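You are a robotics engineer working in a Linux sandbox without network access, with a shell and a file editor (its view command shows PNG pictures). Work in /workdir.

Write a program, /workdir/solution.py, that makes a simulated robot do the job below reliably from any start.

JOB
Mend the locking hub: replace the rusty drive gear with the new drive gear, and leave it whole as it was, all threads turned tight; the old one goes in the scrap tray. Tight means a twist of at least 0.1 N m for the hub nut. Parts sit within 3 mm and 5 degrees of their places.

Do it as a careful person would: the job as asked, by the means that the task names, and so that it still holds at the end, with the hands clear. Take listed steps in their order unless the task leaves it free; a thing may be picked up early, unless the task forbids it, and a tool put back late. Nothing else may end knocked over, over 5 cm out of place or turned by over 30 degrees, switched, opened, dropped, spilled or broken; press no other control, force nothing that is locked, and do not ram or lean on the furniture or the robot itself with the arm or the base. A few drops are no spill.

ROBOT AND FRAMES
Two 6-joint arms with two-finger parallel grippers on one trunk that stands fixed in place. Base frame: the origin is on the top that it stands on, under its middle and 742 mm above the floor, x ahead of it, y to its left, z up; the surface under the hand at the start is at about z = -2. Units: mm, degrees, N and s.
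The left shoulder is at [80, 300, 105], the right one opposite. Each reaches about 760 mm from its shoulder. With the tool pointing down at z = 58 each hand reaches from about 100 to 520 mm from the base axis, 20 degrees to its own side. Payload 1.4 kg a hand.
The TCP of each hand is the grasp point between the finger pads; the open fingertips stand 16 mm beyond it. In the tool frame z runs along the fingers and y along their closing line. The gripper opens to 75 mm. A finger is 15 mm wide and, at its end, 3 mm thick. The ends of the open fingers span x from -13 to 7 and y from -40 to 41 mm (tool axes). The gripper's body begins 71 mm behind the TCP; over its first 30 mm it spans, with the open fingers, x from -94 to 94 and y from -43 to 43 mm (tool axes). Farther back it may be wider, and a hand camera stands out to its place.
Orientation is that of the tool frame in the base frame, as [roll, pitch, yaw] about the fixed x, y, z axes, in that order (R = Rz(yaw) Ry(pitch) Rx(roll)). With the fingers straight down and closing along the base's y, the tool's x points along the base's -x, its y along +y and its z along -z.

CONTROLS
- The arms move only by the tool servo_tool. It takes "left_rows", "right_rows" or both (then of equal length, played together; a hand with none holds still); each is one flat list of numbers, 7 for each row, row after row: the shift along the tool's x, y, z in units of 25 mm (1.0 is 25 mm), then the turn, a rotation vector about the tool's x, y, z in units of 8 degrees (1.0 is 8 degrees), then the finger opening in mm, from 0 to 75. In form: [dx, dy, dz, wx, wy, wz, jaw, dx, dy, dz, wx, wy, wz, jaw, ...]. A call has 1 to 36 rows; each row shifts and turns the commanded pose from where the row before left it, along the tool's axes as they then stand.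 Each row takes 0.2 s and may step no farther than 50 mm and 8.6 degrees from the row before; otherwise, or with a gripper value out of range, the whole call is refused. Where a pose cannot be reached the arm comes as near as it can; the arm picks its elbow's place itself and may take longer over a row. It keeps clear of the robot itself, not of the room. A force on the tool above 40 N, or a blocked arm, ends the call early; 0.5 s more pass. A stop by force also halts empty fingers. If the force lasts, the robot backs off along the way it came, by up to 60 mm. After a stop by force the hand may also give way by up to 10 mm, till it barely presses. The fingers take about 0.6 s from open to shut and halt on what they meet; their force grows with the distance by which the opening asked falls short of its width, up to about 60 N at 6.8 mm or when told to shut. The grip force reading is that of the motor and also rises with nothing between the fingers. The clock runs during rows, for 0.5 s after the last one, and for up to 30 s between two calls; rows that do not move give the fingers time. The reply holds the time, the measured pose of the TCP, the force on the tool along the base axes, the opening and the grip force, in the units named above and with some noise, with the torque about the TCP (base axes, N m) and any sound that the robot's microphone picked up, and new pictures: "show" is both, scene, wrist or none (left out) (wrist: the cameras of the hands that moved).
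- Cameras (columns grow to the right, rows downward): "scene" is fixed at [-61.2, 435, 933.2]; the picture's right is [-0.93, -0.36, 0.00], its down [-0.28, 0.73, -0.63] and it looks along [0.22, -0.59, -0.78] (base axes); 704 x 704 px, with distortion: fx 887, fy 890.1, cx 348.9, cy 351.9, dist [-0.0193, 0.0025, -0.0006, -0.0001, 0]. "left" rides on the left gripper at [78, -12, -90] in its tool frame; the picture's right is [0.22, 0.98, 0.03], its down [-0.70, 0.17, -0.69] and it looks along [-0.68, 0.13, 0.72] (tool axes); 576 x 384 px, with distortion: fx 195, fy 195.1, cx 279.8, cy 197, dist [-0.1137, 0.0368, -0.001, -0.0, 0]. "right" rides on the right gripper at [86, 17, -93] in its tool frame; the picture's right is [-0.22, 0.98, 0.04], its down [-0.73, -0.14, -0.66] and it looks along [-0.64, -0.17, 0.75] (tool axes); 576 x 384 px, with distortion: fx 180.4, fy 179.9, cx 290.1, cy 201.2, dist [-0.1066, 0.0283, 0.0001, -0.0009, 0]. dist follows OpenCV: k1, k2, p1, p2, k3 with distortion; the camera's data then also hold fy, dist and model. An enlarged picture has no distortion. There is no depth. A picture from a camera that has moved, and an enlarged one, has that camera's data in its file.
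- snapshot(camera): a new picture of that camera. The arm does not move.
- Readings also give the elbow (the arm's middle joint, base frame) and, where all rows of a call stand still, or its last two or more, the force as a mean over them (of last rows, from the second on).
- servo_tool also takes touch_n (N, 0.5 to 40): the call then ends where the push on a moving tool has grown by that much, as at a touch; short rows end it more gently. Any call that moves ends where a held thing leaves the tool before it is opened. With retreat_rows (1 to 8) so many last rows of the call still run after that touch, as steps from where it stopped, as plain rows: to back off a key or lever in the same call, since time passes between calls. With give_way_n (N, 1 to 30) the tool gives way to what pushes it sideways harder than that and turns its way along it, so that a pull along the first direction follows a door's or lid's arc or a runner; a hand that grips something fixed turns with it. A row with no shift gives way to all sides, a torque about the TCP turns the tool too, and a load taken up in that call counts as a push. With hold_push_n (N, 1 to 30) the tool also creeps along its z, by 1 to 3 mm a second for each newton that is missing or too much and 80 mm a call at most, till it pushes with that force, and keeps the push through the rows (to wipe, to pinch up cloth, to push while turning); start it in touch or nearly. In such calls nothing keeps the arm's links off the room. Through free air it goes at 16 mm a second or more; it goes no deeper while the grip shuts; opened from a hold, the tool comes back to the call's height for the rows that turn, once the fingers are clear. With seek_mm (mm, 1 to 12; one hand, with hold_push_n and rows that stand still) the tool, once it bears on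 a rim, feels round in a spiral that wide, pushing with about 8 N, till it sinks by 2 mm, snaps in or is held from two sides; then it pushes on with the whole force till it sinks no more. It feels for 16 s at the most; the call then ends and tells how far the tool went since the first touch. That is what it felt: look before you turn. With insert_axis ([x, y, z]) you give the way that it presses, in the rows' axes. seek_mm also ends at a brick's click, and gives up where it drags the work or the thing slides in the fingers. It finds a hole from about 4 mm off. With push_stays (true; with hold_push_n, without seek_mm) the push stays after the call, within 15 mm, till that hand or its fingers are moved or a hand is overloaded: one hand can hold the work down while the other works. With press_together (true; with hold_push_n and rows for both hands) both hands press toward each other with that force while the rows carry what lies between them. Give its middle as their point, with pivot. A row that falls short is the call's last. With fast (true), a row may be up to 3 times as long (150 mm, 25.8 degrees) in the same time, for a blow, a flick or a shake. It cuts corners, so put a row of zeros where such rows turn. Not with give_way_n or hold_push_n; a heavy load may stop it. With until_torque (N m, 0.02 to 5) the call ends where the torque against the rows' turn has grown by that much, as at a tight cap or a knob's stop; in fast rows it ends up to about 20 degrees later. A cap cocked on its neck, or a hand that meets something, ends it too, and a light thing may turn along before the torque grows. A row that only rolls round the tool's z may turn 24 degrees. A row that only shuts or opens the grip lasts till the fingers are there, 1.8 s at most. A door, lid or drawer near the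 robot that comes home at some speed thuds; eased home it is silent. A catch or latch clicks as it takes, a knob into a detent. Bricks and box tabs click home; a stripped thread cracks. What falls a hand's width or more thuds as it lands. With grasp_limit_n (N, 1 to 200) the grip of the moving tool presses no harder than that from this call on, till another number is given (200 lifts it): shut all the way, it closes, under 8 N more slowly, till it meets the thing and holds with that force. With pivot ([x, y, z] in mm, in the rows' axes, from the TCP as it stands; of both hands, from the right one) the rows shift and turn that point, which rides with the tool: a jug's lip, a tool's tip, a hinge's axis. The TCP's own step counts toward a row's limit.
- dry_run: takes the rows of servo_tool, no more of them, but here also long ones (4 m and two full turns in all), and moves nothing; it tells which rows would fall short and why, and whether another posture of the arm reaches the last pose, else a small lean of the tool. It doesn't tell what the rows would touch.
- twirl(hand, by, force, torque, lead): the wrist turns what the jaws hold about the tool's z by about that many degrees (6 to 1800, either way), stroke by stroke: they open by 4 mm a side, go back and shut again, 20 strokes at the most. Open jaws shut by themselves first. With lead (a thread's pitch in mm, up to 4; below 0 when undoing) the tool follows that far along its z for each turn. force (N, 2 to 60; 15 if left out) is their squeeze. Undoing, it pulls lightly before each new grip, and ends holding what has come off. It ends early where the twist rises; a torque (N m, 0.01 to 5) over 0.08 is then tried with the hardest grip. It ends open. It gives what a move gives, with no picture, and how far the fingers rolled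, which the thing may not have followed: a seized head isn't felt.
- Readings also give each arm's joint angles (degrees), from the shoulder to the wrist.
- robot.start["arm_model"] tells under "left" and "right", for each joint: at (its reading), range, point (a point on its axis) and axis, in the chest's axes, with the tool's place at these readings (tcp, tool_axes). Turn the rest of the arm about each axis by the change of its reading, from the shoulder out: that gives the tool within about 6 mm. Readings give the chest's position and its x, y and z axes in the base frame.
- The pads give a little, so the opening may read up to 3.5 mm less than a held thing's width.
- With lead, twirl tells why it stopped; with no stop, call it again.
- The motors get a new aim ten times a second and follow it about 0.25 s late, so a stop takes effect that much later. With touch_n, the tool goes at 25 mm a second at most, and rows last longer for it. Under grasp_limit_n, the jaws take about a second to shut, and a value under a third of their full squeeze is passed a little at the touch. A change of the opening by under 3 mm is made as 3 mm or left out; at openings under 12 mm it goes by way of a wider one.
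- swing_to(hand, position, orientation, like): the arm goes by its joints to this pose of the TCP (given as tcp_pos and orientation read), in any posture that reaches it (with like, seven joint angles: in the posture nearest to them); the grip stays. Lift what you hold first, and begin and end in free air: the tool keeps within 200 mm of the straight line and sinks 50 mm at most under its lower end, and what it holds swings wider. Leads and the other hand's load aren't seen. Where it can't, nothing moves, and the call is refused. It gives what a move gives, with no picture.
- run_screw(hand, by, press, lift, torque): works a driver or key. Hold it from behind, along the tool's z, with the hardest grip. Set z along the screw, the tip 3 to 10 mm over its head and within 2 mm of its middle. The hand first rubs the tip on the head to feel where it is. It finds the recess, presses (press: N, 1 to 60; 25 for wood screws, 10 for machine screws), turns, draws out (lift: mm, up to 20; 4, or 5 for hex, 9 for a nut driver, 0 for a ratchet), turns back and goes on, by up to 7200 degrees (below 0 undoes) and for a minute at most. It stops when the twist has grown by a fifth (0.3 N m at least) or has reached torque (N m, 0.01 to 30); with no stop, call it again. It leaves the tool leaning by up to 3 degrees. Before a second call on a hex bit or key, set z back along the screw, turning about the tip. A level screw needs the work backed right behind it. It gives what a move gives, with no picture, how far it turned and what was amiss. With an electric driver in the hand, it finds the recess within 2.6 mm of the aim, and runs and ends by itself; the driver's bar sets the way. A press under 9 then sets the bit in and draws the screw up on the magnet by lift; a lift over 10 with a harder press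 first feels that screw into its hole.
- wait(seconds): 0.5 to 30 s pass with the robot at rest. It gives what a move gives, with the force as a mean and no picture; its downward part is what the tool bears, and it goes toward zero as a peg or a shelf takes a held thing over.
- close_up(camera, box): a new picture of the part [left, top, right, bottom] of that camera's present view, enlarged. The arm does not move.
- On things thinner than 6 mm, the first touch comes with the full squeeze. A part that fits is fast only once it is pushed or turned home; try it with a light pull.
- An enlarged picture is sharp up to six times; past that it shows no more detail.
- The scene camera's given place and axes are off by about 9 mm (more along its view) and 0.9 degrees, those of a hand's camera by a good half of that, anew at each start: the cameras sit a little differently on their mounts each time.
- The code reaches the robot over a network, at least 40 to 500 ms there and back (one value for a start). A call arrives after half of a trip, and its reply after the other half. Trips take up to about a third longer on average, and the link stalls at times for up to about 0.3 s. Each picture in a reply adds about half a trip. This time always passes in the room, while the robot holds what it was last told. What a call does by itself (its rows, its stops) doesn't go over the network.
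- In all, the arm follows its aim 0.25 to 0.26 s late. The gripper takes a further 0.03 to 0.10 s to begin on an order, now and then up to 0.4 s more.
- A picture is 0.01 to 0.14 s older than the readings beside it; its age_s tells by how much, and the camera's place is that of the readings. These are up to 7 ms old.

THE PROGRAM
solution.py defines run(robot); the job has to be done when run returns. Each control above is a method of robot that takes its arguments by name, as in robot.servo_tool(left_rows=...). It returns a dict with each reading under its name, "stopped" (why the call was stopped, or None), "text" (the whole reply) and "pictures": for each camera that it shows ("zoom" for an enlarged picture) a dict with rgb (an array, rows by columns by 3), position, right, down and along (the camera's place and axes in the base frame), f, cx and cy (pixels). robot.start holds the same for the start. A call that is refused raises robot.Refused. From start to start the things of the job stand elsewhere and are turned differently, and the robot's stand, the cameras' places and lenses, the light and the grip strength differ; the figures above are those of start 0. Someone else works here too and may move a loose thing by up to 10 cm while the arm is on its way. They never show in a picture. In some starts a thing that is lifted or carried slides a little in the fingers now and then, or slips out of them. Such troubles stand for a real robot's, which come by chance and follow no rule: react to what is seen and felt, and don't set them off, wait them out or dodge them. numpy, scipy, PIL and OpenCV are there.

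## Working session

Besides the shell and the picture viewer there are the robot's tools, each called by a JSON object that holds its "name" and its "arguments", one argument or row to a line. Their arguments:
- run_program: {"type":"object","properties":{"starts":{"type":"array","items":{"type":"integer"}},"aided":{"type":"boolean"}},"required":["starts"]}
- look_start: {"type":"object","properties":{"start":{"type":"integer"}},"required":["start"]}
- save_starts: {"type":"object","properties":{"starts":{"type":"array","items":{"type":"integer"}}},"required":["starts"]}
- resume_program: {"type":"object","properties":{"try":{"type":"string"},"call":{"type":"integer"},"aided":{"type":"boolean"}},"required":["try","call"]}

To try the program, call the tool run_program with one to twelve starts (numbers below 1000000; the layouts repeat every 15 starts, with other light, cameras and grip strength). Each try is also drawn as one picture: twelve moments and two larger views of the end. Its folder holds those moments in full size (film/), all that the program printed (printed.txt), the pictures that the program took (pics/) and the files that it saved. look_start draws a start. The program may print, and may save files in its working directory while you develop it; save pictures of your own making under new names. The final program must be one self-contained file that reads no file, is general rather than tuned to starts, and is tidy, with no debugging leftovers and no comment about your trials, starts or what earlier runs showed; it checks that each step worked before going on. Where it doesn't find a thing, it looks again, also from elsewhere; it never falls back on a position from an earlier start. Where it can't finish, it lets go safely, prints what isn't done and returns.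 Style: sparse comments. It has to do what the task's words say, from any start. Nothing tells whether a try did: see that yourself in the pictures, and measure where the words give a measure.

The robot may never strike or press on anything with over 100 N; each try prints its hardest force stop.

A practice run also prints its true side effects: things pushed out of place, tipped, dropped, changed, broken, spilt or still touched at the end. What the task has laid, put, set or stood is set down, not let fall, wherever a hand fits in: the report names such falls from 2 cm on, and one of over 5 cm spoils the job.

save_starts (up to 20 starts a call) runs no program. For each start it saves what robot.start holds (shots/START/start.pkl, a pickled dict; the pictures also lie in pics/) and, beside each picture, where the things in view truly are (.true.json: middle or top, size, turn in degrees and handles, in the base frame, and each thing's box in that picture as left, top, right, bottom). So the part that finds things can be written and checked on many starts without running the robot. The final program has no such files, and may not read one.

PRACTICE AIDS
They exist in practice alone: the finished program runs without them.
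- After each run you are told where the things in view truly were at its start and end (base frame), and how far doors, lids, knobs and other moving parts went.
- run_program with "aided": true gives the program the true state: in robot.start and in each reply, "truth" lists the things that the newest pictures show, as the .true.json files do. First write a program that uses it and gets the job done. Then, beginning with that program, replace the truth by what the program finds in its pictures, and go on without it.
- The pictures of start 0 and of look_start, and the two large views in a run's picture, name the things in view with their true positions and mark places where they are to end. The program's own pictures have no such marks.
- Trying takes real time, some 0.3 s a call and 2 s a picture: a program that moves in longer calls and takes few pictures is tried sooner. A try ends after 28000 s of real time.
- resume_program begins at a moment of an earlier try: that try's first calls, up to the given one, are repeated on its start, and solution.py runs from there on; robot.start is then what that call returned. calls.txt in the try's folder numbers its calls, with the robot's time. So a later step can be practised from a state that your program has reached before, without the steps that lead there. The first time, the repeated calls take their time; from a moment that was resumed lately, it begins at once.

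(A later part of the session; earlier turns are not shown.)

View /workdir/dev/t.png

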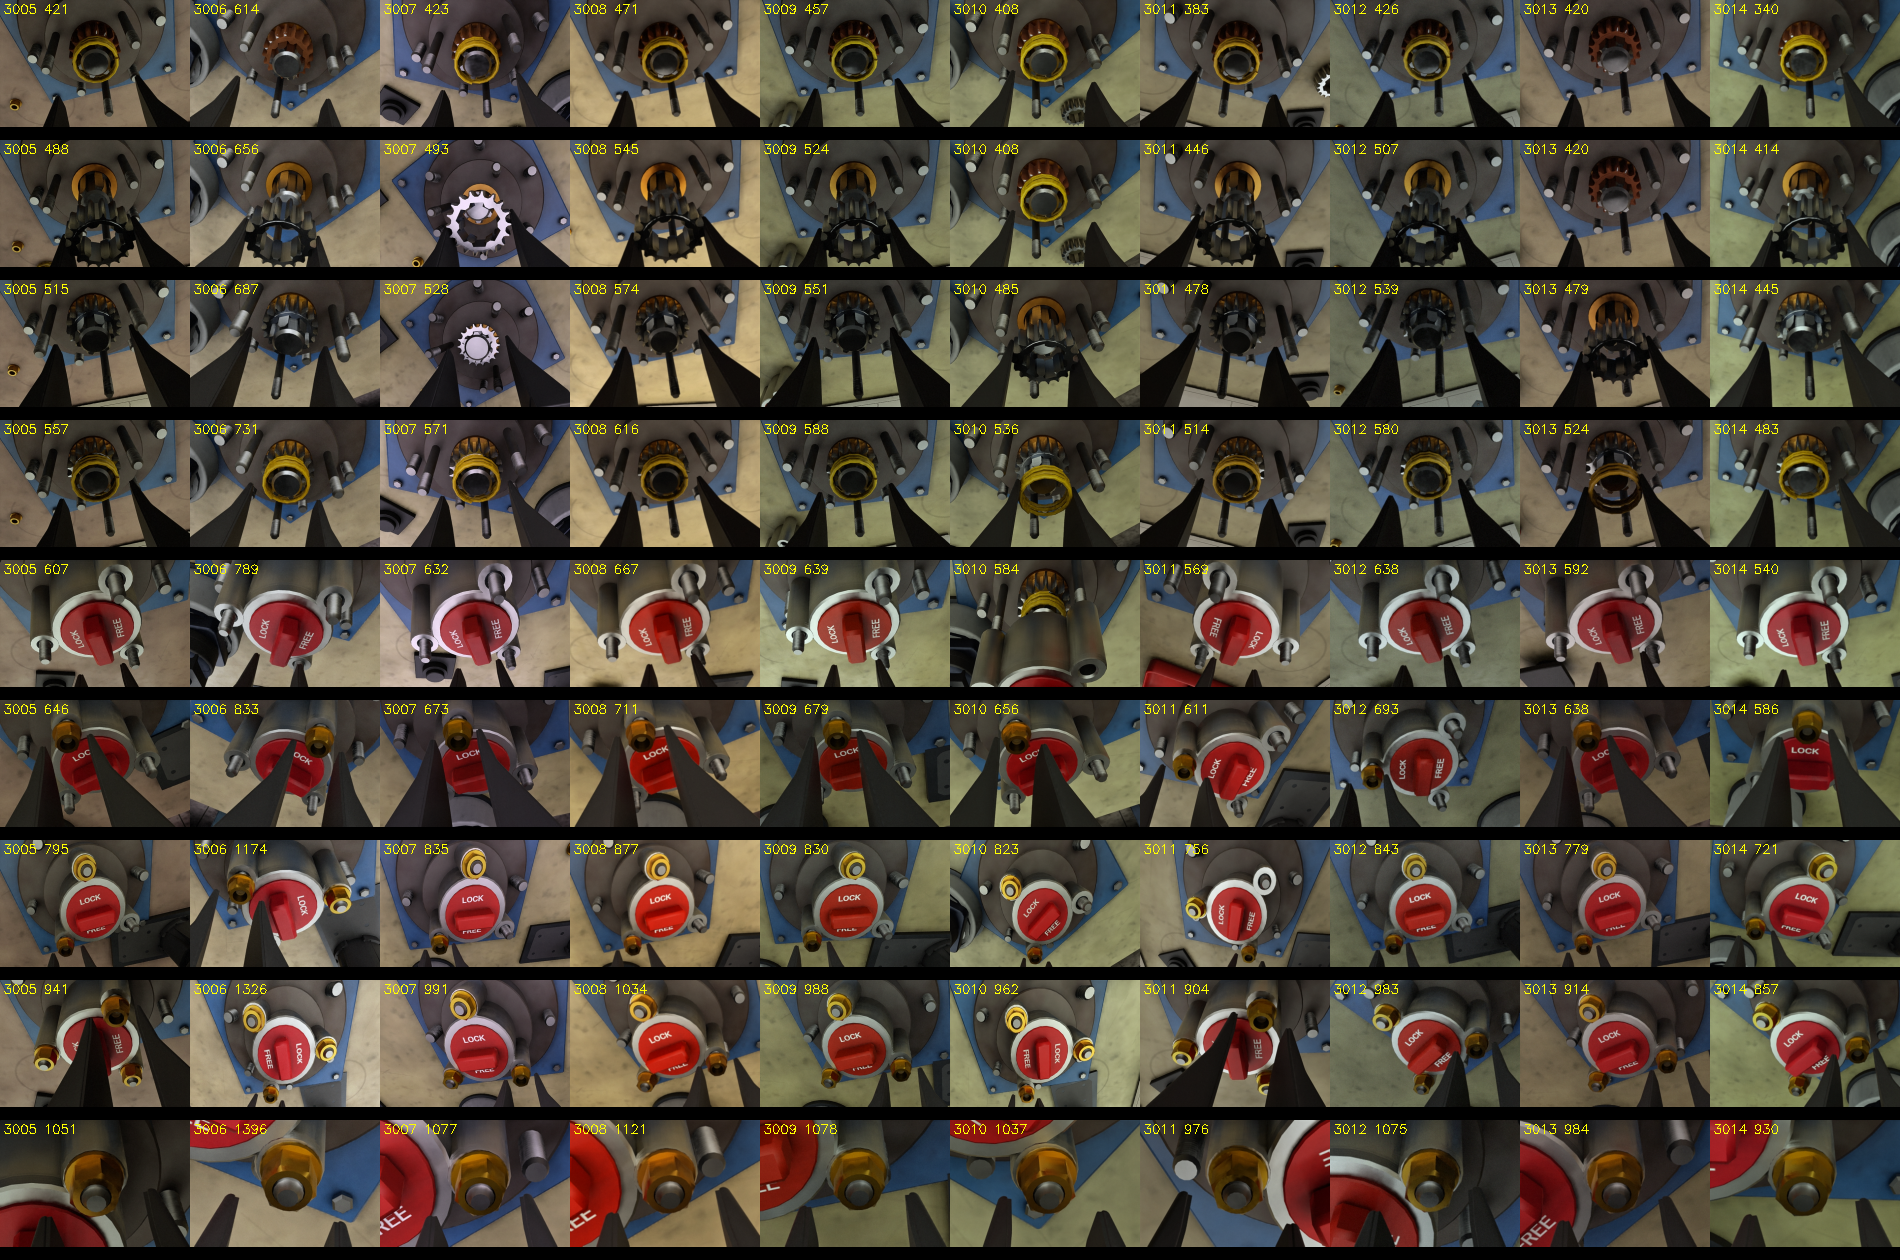

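{"name": "run_program", "arguments": {
  "starts": [4005,4006,4007,4008,4009,5010,5011,5012,5013,5014]
}}

```text
start 4005: the program ran to its end; ended at 3774 s after 1025 calls; force stops 1, the hardest at 40 N; side effects: none; picture: runs/049_start4005/film.png
truly, at the start (base frame, mm): new drive gear middle [131.0, -8.0, 8.0], turned -134.0 degrees; hub cap middle [184.0, -167.0, 83.0], turned -95.0 degrees; hub nut middle [211.0, -169.0, 106.0], turned -41.0 degrees; hub nut middle [161.0, -134.0, 105.0], turned -137.0 degrees; hub nut middle [156.0, -195.0, 105.0], turned -49.0 degrees; scrap top [239.0, -418.0, 2.0], turned -100.0 degrees; brake cleaner can middle [576.0, 336.0, 91.0], turned -70.0 degrees; leaflet middle [492.0, -107.0, 128.0], turned -90.0 degrees; scrap tray middle [239.0, -418.0, 13.0], turned -100.0 degrees; washer rest middle [306.0, -22.0, 10.0], turned -119.0 degrees; oxygen sensor box middle [787.0, 283.0, 27.0], turned 107.0 degrees
truly, at the end (base frame, mm): bronze washer middle [176.0, -166.0, 52.0], turned -95.0 degrees; new drive gear middle [176.0, -166.0, 64.0], turned 116.0 degrees; return spring middle [176.0, -167.0, 82.0], turned -71.0 degrees; hub cap middle [232.0, -608.0, 27.0], turned -103.0 degrees; hub nut middle [122.0, -539.0, 3.0], turned -166.0 degrees; hub nut middle [315.0, -253.0, 3.0], turned 111.0 degrees; hub nut middle [184.0, -540.0, 3.0], turned 87.0 degrees; rusty drive gear middle [254.0, -428.0, 12.0], turned -94.0 degrees; scrap top [239.0, -408.0, 2.0], turned -101.0 degrees; scrap tray middle [239.0, -408.0, 13.0], turned -101.0 degrees; brake cleaner can middle [576.0, 336.0, 91.0], turned -70.0 degrees; washer rest middle [306.0, -22.0, 10.0], turned -119.0 degrees
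Stopped: the cap wasn't found. Not done: putting the cap back; tightening nut 1; tightening nut 2; tightening nut 3; taking the hands clear

start 4006: the program ran to its end; ended at 1907 s after 1128 calls; force stops 0; side effects: none; picture: runs/049_start4006/film.png
truly, at the start (base frame, mm): new drive gear middle [203.0, -135.0, 6.0], turned 111.0 degrees; hub cap middle [134.0, 50.0, 86.0], turned 82.0 degrees; hub nut middle [105.0, 54.0, 109.0], turned 142.0 degrees; hub nut middle [156.0, 14.0, 107.0], turned 82.0 degrees; hub nut middle [165.0, 78.0, 108.0], turned -47.0 degrees; scrap top [250.0, 434.0, -1.0], turned 105.0 degrees; scrap tray middle [250.0, 434.0, 9.0], turned 105.0 degrees
truly, at the end (base frame, mm): bronze washer middle [142.0, 48.0, 53.0], turned 82.0 degrees; new drive gear middle [142.0, 48.0, 66.0], turned 173.0 degrees; return spring middle [142.0, 49.0, 85.0], turned 82.0 degrees; hub cap middle [134.0, 49.0, 86.0], turned 82.0 degrees; hub nut middle [105.0, 54.0, 107.0], turned 17.0 degrees; hub nut middle [156.0, 14.0, 107.0], turned 1.0 degrees; hub nut middle [165.0, 78.0, 107.0], turned -108.0 degrees; rusty drive gear middle [227.0, 415.0, 10.0], turned -145.0 degrees; scrap top [250.0, 434.0, -1.0], turned 105.0 degrees; scrap tray middle [250.0, 434.0, 9.0], turned 105.0 degrees; washer rest middle [9.0, -175.0, 8.0], turned 32.0 degrees
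Nut 1 is tight at 0.31 N m.
Nut 2 is tight at 0.30 N m.
Nut 3 is tight at 0.32 N m.
The hub is mended and the rusty gear is in the scrap tray.

start 4007: the program ran to its end; ended at 2387 s after 903 calls; force stops 0; side effects: lh gear on the floor; picture: runs/049_start4007/film.png
truly, at the start (base frame, mm): new drive gear middle [160.0, 332.0, 6.0], turned -132.0 degrees; hub cap middle [207.0, 119.0, 87.0], turned -94.0 degrees; hub nut middle [237.0, 117.0, 111.0], turned 12.0 degrees; hub nut middle [182.0, 154.0, 110.0], turned 168.0 degrees; hub nut middle [177.0, 88.0, 110.0], turned 126.0 degrees; scrap top [167.0, -122.0, -1.0], turned -132.0 degrees; washer rest middle [323.0, 320.0, 8.0], turned -101.0 degrees; leaflet middle [479.0, 114.0, 138.0], turned -94.0 degrees; wheel studs box middle [575.0, -390.0, 21.0], turned -93.0 degrees; scrap tray middle [167.0, -122.0, 9.0], turned -132.0 degrees; headlamp bulb box middle [757.0, -342.0, 46.0], turned 135.0 degrees
truly, at the end (base frame, mm): bronze washer middle [199.0, 120.0, 54.0], turned -94.0 degrees; return spring middle [171.0, 427.0, 3.0], turned -1.0 degrees; hub cap middle [303.0, 526.0, 30.0], turned 42.0 degrees; hub nut middle [263.0, 426.0, 1.0], turned -58.0 degrees; hub nut middle [217.0, 487.0, 1.0], turned 21.0 degrees; hub nut middle [157.0, 522.0, 1.0], turned 98.0 degrees; rusty drive gear middle [167.0, -104.0, 10.0], turned -133.0 degrees; scrap top [167.0, -122.0, -1.0], turned -132.0 degrees; washer rest middle [324.0, 320.0, 8.0], turned -100.0 degrees; scrap tray middle [167.0, -122.0, 9.0], turned -132.0 degrees; leaflet middle [479.0, 114.0, 138.0], turned -94.0 degrees; wheel studs box middle [575.0, -390.0, 21.0], turned -93.0 degrees
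Stopped: the new gear wasn't found. Not done: fitting the new gear; putting the spring back; putting the cap back; tightening nut 1; tightening nut 2; tightening nut 3; taking the hands clear

start 4008: the program ran to its end; ended at 1678 s after 960 calls; force stops 0; side effects: none; picture: runs/049_start4008/film.png
truly, at the start (base frame, mm): new drive gear middle [-31.0, 105.0, 8.0], turned -101.0 degrees; hub cap middle [173.0, -36.0, 92.0], turned -80.0 degrees; hub nut middle [204.0, -31.0, 117.0], turned 115.0 degrees; hub nut middle [139.0, -7.0, 117.0], turned 3.0 degrees; hub nut middle [151.0, -75.0, 116.0], turned 11.0 degrees; scrap top [267.0, -374.0, 0.0], turned -35.0 degrees; scrap tray middle [267.0, -374.0, 10.0], turned -35.0 degrees; washer rest middle [237.0, 207.0, 10.0], turned -111.0 degrees; brake cleaner can middle [455.0, 524.0, 95.0], turned -26.0 degrees; brake cleaner can cap middle [455.0, 524.0, 188.0], turned -26.0 degrees; leaflet middle [471.0, 7.0, 127.0], turned -76.0 degrees; wheel studs box middle [656.0, -433.0, 21.0], turned -66.0 degrees
truly, at the end (base frame, mm): new drive gear middle [164.0, -37.0, 71.0], turned -170.0 degrees; hub cap middle [173.0, -36.0, 92.0], turned -81.0 degrees; hub nut middle [204.0, -31.0, 115.0], turned -63.0 degrees; hub nut middle [139.0, -7.0, 115.0], turned -107.0 degrees; hub nut middle [151.0, -75.0, 115.0], turned -52.0 degrees; rusty drive gear middle [279.0, -360.0, 12.0], turned -76.0 degrees; scrap top [267.0, -374.0, 0.0], turned -35.0 degrees; scrap tray middle [267.0, -374.0, 11.0], turned -35.0 degrees; washer rest middle [237.0, 207.0, 10.0], turned -111.0 degrees; leaflet middle [471.0, 7.0, 127.0], turned -76.0 degrees; wheel studs box middle [656.0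, -433.0, 21.0], turned -66.0 degrees
Nut 1 is tight at 0.33 N m.
Nut 2 is tight at 0.30 N m.
Nut 3 is tight at 0.31 N m.
The hub is mended and the rusty gear is in the scrap tray.

start 4009: the program ran to its end; ended at 1732 s after 1019 calls; force stops 0; side effects: none; picture: runs/049_start4009/film.png
truly, at the start (base frame, mm): new drive gear middle [145.0, 40.0, 7.0], turned -103.0 degrees; hub cap middle [153.0, -127.0, 92.0], turned -95.0 degrees; hub nut middle [184.0, -130.0, 118.0], turned -153.0 degrees; hub nut middle [128.0, -90.0, 116.0], turned 78.0 degrees; hub nut middle [121.0, -159.0, 115.0], turned -95.0 degrees; scrap top [117.0, -516.0, 0.0], turned -86.0 degrees; leaflet middle [435.0, -210.0, 136.0], turned -93.0 degrees; brake cleaner can middle [557.0, 425.0, 96.0], turned -106.0 degrees; brake cleaner can cap middle [557.0, 425.0, 189.0], turned -106.0 degrees; scrap tray middle [117.0, -516.0, 10.0], turned -86.0 degrees; washer rest middle [273.0, 19.0, 10.0], turned -118.0 degrees; wheel studs box middle [429.0, -666.0, 21.0], turned -86.0 degrees; oxygen sensor box middle [791.0, 308.0, 25.0], turned 13.0 degrees
truly, at the end (base frame, mm): new drive gear middle [144.0, -126.0, 71.0], turned -66.0 degrees; hub cap middle [153.0, -127.0, 92.0], turned -96.0 degrees; hub nut middle [184.0, -130.0, 115.0], turned 5.0 degrees; hub nut middle [128.0, -90.0, 115.0], turned -28.0 degrees; hub nut middle [121.0, -159.0, 115.0], turned -61.0 degrees; rusty drive gear middle [100.0, -515.0, 11.0], turned 99.0 degrees; scrap top [117.0, -516.0, 0.0], turned -86.0 degrees; scrap tray middle [117.0, -516.0, 10.0], turned -86.0 degrees; leaflet middle [435.0, -210.0, 136.0], turned -93.0 degrees; brake cleaner can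 middle [557.0, 425.0, 96.0], turned -106.0 degrees; wheel studs box middle [429.0, -666.0, 21.0], turned -86.0 degrees; washer rest middle [273.0, 19.0, 10.0], turned -118.0 degrees
Nut 1 is tight at 0.31 N m.
Nut 2 is tight at 0.31 N m.
Nut 3 is tight at 0.31 N m.
The hub is mended and the rusty gear is in the scrap tray.

start 5010: the program ran to its end; ended at 2182 s after 1147 calls; force stops 0; side effects: none; picture: runs/049_start5010/film.png
truly, at the start (base frame, mm): new drive gear middle [131.0, -8.0, 8.0], turned -134.0 degrees; hub cap middle [184.0, -167.0, 83.0], turned -95.0 degrees; hub nut middle [211.0, -169.0, 106.0], turned -41.0 degrees; hub nut middle [161.0, -134.0, 105.0], turned -137.0 degrees; hub nut middle [156.0, -195.0, 105.0], turned -49.0 degrees; scrap top [239.0, -418.0, 2.0], turned -100.0 degrees; brake cleaner can middle [576.0, 336.0, 91.0], turned -70.0 degrees; leaflet middle [492.0, -107.0, 128.0], turned -90.0 degrees; scrap tray middle [239.0, -418.0, 13.0], turned -100.0 degrees; washer rest middle [306.0, -22.0, 10.0], turned -119.0 degrees; oxygen sensor box middle [787.0, 283.0, 27.0], turned 107.0 degrees
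truly, at the end (base frame, mm): new drive gear middle [176.0, -166.0, 64.0], turned 115.0 degrees; hub cap middle [184.0, -166.0, 83.0], turned -95.0 degrees; hub nut middle [211.0, -169.0, 104.0], turned -6.0 degrees; hub nut middle [161.0, -134.0, 104.0], turned 23.0 degrees; hub nut middle [156.0, -195.0, 104.0], turned -131.0 degrees; rusty drive gear middle [256.0, -435.0, 12.0], turned -93.0 degrees; scrap top [239.0, -418.0, 2.0], turned -100.0 degrees; scrap tray middle [239.0, -418.0, 13.0], turned -100.0 degrees; brake cleaner can cap middle [576.0, 336.0, 179.0], turned -70.0 degrees; brake cleaner can middle [576.0, 336.0, 91.0], turned -70.0 degrees; leaflet middle [492.0, -107.0, 128.0], turned -90.0 degrees; washer rest middle [306.0, -22.0, 10.0], turned -119.0 degrees
Nut 1 is tight at 0.32 N m.
Nut 2 is tight at 0.30 N m.
Nut 3 is tight at 0.31 N m.
The hub is mended and the rusty gear is in the scrap tray.

start 5011: the program ran to its end; ended at 1956 s after 1071 calls; force stops 0; side effects: none; picture: runs/049_start5011/film.png
truly, at the start (base frame, mm): new drive gear middle [203.0, -135.0, 6.0], turned 111.0 degrees; hub cap middle [134.0, 50.0, 86.0], turned 82.0 degrees; hub nut middle [105.0, 54.0, 109.0], turned 142.0 degrees; hub nut middle [156.0, 14.0, 107.0], turned 82.0 degrees; hub nut middle [165.0, 78.0, 108.0], turned -47.0 degrees; scrap top [250.0, 434.0, -1.0], turned 105.0 degrees; scrap tray middle [250.0, 434.0, 9.0], turned 105.0 degrees; washer rest middle [9.0, -175.0, 8.0], turned 32.0 degrees
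truly, at the end (base frame, mm): hub cap middle [133.0, 49.0, 86.0], turned 82.0 degrees; hub nut middle [105.0, 54.0, 107.0], turned 175.0 degrees; hub nut middle [156.0, 14.0, 107.0], turned 5.0 degrees; hub nut middle [165.0, 78.0, 107.0], turned 73.0 degrees; rusty drive gear middle [273.0, 426.0, 10.0], turned -150.0 degrees; scrap top [250.0, 434.0, -1.0], turned 105.0 degrees; scrap tray middle [250.0, 434.0, 9.0], turned 105.0 degrees; washer rest middle [9.0, -175.0, 8.0], turned 32.0 degrees
Nut 1 is tight at 0.32 N m.
Nut 2 is tight at 0.30 N m.
Nut 3 is tight at 0.30 N m.
The hub is mended and the rusty gear is in the scrap tray.

start 5012: the program ran to its end; ended at 1544 s after 915 calls; force stops 0; side effects: none; picture: runs/049_start5012/film.png
truly, at the start (base frame, mm): new drive gear middle [160.0, 332.0, 6.0], turned -132.0 degrees; hub cap middle [207.0, 119.0, 87.0], turned -94.0 degrees; hub nut middle [237.0, 117.0, 111.0], turned 12.0 degrees; hub nut middle [182.0, 154.0, 110.0], turned 168.0 degrees; hub nut middle [177.0, 88.0, 110.0], turned 126.0 degrees; scrap top [167.0, -122.0, -1.0], turned -132.0 degrees; washer rest middle [323.0, 320.0, 8.0], turned -101.0 degrees; leaflet middle [479.0, 114.0, 138.0], turned -94.0 degrees; wheel studs box middle [575.0, -390.0, 21.0], turned -93.0 degrees; scrap tray middle [167.0, -122.0, 9.0], turned -132.0 degrees; headlamp bulb box middle [757.0, -342.0, 46.0], turned 135.0 degrees
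truly, at the end (base frame, mm): bronze washer middle [199.0, 120.0, 54.0], turned -94.0 degrees; hub cap middle [207.0, 120.0, 87.0], turned -94.0 degrees; hub nut middle [237.0, 117.0, 109.0], turned -144.0 degrees; hub nut middle [182.0, 154.0, 109.0], turned -83.0 degrees; hub nut middle [177.0, 88.0, 109.0], turned 143.0 degrees; rusty drive gear middle [144.0, -102.0, 10.0], turned -138.0 degrees; scrap top [167.0, -122.0, -1.0], turned -132.0 degrees; washer rest middle [323.0, 320.0, 8.0], turned -101.0 degrees; scrap tray middle [167.0, -122.0, 9.0], turned -132.0 degrees; leaflet middle [479.0, 114.0, 138.0], turned -94.0 degrees; wheel studs box middle [575.0, -390.0, 21.0], turned -93.0 degrees
Nut 1 is tight at 0.33 N m.
Nut 2 is tight at 0.31 N m.
Nut 3 is tight at 0.31 N m.
The hub is mended and the rusty gear is in the scrap tray.

start 5013: the program ran to its end; ended at 1662 s after 996 calls; force stops 0; side effects: none; picture: runs/049_start5013/film.png
truly, at the start (base frame, mm): new drive gear middle [-31.0, 105.0, 8.0], turned -101.0 degrees; hub cap middle [173.0, -36.0, 92.0], turned -80.0 degrees; hub nut middle [204.0, -31.0, 117.0], turned 115.0 degrees; hub nut middle [139.0, -7.0, 117.0], turned 3.0 degrees; hub nut middle [151.0, -75.0, 116.0], turned 11.0 degrees; scrap top [267.0, -374.0, 0.0], turned -35.0 degrees; scrap tray middle [267.0, -374.0, 10.0], turned -35.0 degrees; washer rest middle [237.0, 207.0, 10.0], turned -111.0 degrees; brake cleaner can middle [455.0, 524.0, 95.0], turned -26.0 degrees; brake cleaner can cap middle [455.0, 524.0, 188.0], turned -26.0 degrees; leaflet middle [471.0, 7.0, 127.0], turned -76.0 degrees; wheel studs box middle [656.0, -433.0, 21.0], turned -66.0 degrees
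truly, at the end (base frame, mm): new drive gear middle [164.0, -37.0, 71.0], turned -170.0 degrees; hub cap middle [173.0, -36.0, 92.0], turned -80.0 degrees; hub nut middle [204.0, -31.0, 115.0], turned -59.0 degrees; hub nut middle [139.0, -7.0, 115.0], turned -107.0 degrees; hub nut middle [151.0, -75.0, 115.0], turned 7.0 degrees; rusty drive gear middle [277.0, -364.0, 12.0], turned -77.0 degrees; scrap top [267.0, -374.0, 0.0], turned -35.0 degrees; scrap tray middle [267.0, -374.0, 11.0], turned -35.0 degrees; leaflet middle [471.0, 7.0, 127.0], turned -76.0 degrees
Nut 1 is tight at 0.31 N m.
Nut 2 is tight at 0.30 N m.
Nut 3 is tight at 0.32 N m.
The hub is mended and the rusty gear is in the scrap tray.

start 5014: the program ran to its end; ended at 1747 s after 993 calls; force stops 0; side effects: none; picture: runs/049_start5014/film.png
truly, at the start (base frame, mm): new drive gear middle [145.0, 40.0, 7.0], turned -103.0 degrees; hub cap middle [153.0, -127.0, 92.0], turned -95.0 degrees; hub nut middle [184.0, -130.0, 118.0], turned -153.0 degrees; hub nut middle [128.0, -90.0, 116.0], turned 78.0 degrees; hub nut middle [121.0, -159.0, 115.0], turned -95.0 degrees; scrap top [117.0, -516.0, 0.0], turned -86.0 degrees; leaflet middle [435.0, -210.0, 136.0], turned -93.0 degrees; brake cleaner can middle [557.0, 425.0, 96.0], turned -106.0 degrees; brake cleaner can cap middle [557.0, 425.0, 189.0], turned -106.0 degrees; scrap tray middle [117.0, -516.0, 10.0], turned -86.0 degrees; washer rest middle [273.0, 19.0, 10.0], turned -118.0 degrees; wheel studs box middle [429.0, -666.0, 21.0], turned -86.0 degrees; oxygen sensor box middle [791.0, 308.0, 25.0], turned 13.0 degrees
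truly, at the end (base frame, mm): new drive gear middle [144.0, -126.0, 71.0], turned -65.0 degrees; hub cap middle [153.0, -127.0, 92.0], turned -96.0 degrees; hub nut middle [184.0, -130.0, 115.0], turned 136.0 degrees; hub nut middle [128.0, -90.0, 115.0], turned -31.0 degrees; hub nut middle [121.0, -159.0, 115.0], turned -179.0 degrees; rusty drive gear middle [137.0, -512.0, 11.0], turned 108.0 degrees; scrap top [117.0, -516.0, 0.0], turned -86.0 degrees; scrap tray middle [117.0, -516.0, 10.0], turned -86.0 degrees; leaflet middle [435.0, -210.0, 136.0], turned -93.0 degrees; brake cleaner can middle [557.0, 425.0, 96.0], turned -106.0 degrees; wheel studs box middle [429.0, -666.0, 21.0], turned -86.0 degrees; washer rest middle [273.0, 19.0, 10.0], turned -118.0 degrees
Nut 1 is tight at 0.30 N m.
Nut 2 is tight at 0.30 N m.
Nut 3 is tight at 0.31 N m.
The hub is mended and the rusty gear is in the scrap tray.
```

```bash
cd /workdir; ls; ls runs | tail -30; ls runs/049_start4005 runs/049_start4007; cat runs/049_start4005/printed.txt; cat runs/049_start4007/printed.txt; wc -l dev/src/*
```

```text
dev
pics
runs
shots
solution.py
start0
047_start113
047_start125
047_start150
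047_start151
047_start152
047_start153
047_start154
047_start156
047_start157
047_start159
048_start3005
048_start3006
048_start3007
048_start3008
048_start3009
048_start3010
048_start3011
048_start3012
048_start3013
048_start3014
049_start4005
049_start4006
049_start4007
049_start4008
049_start4009
049_start5010
049_start5011
049_start5012
049_start5013
049_start5014
runs/049_start4005:
calls.txt
film
film.png
pics
printed.txt
solution.py

runs/049_start4007:
calls.txt
film
film.png
pics
printed.txt
solution.py
Stopped: the cap wasn't found. Not done: putting the cap back; tightening nut 1; tightening nut 2; tightening nut 3; taking the hands clear
Stopped: the new gear wasn't found. Not done: fitting the new gear; putting the spring back; putting the cap back; tightening nut 1; tightening nut 2; tightening nut 3; taking the hands clear
   397 dev/src/a_vision.py
   263 dev/src/b_models.py
   247 dev/src/c_arm.py
   217 dev/src/d_bench.py
   333 dev/src/e_eyes.py
   532 dev/src/f_job.py
  1989 total
```

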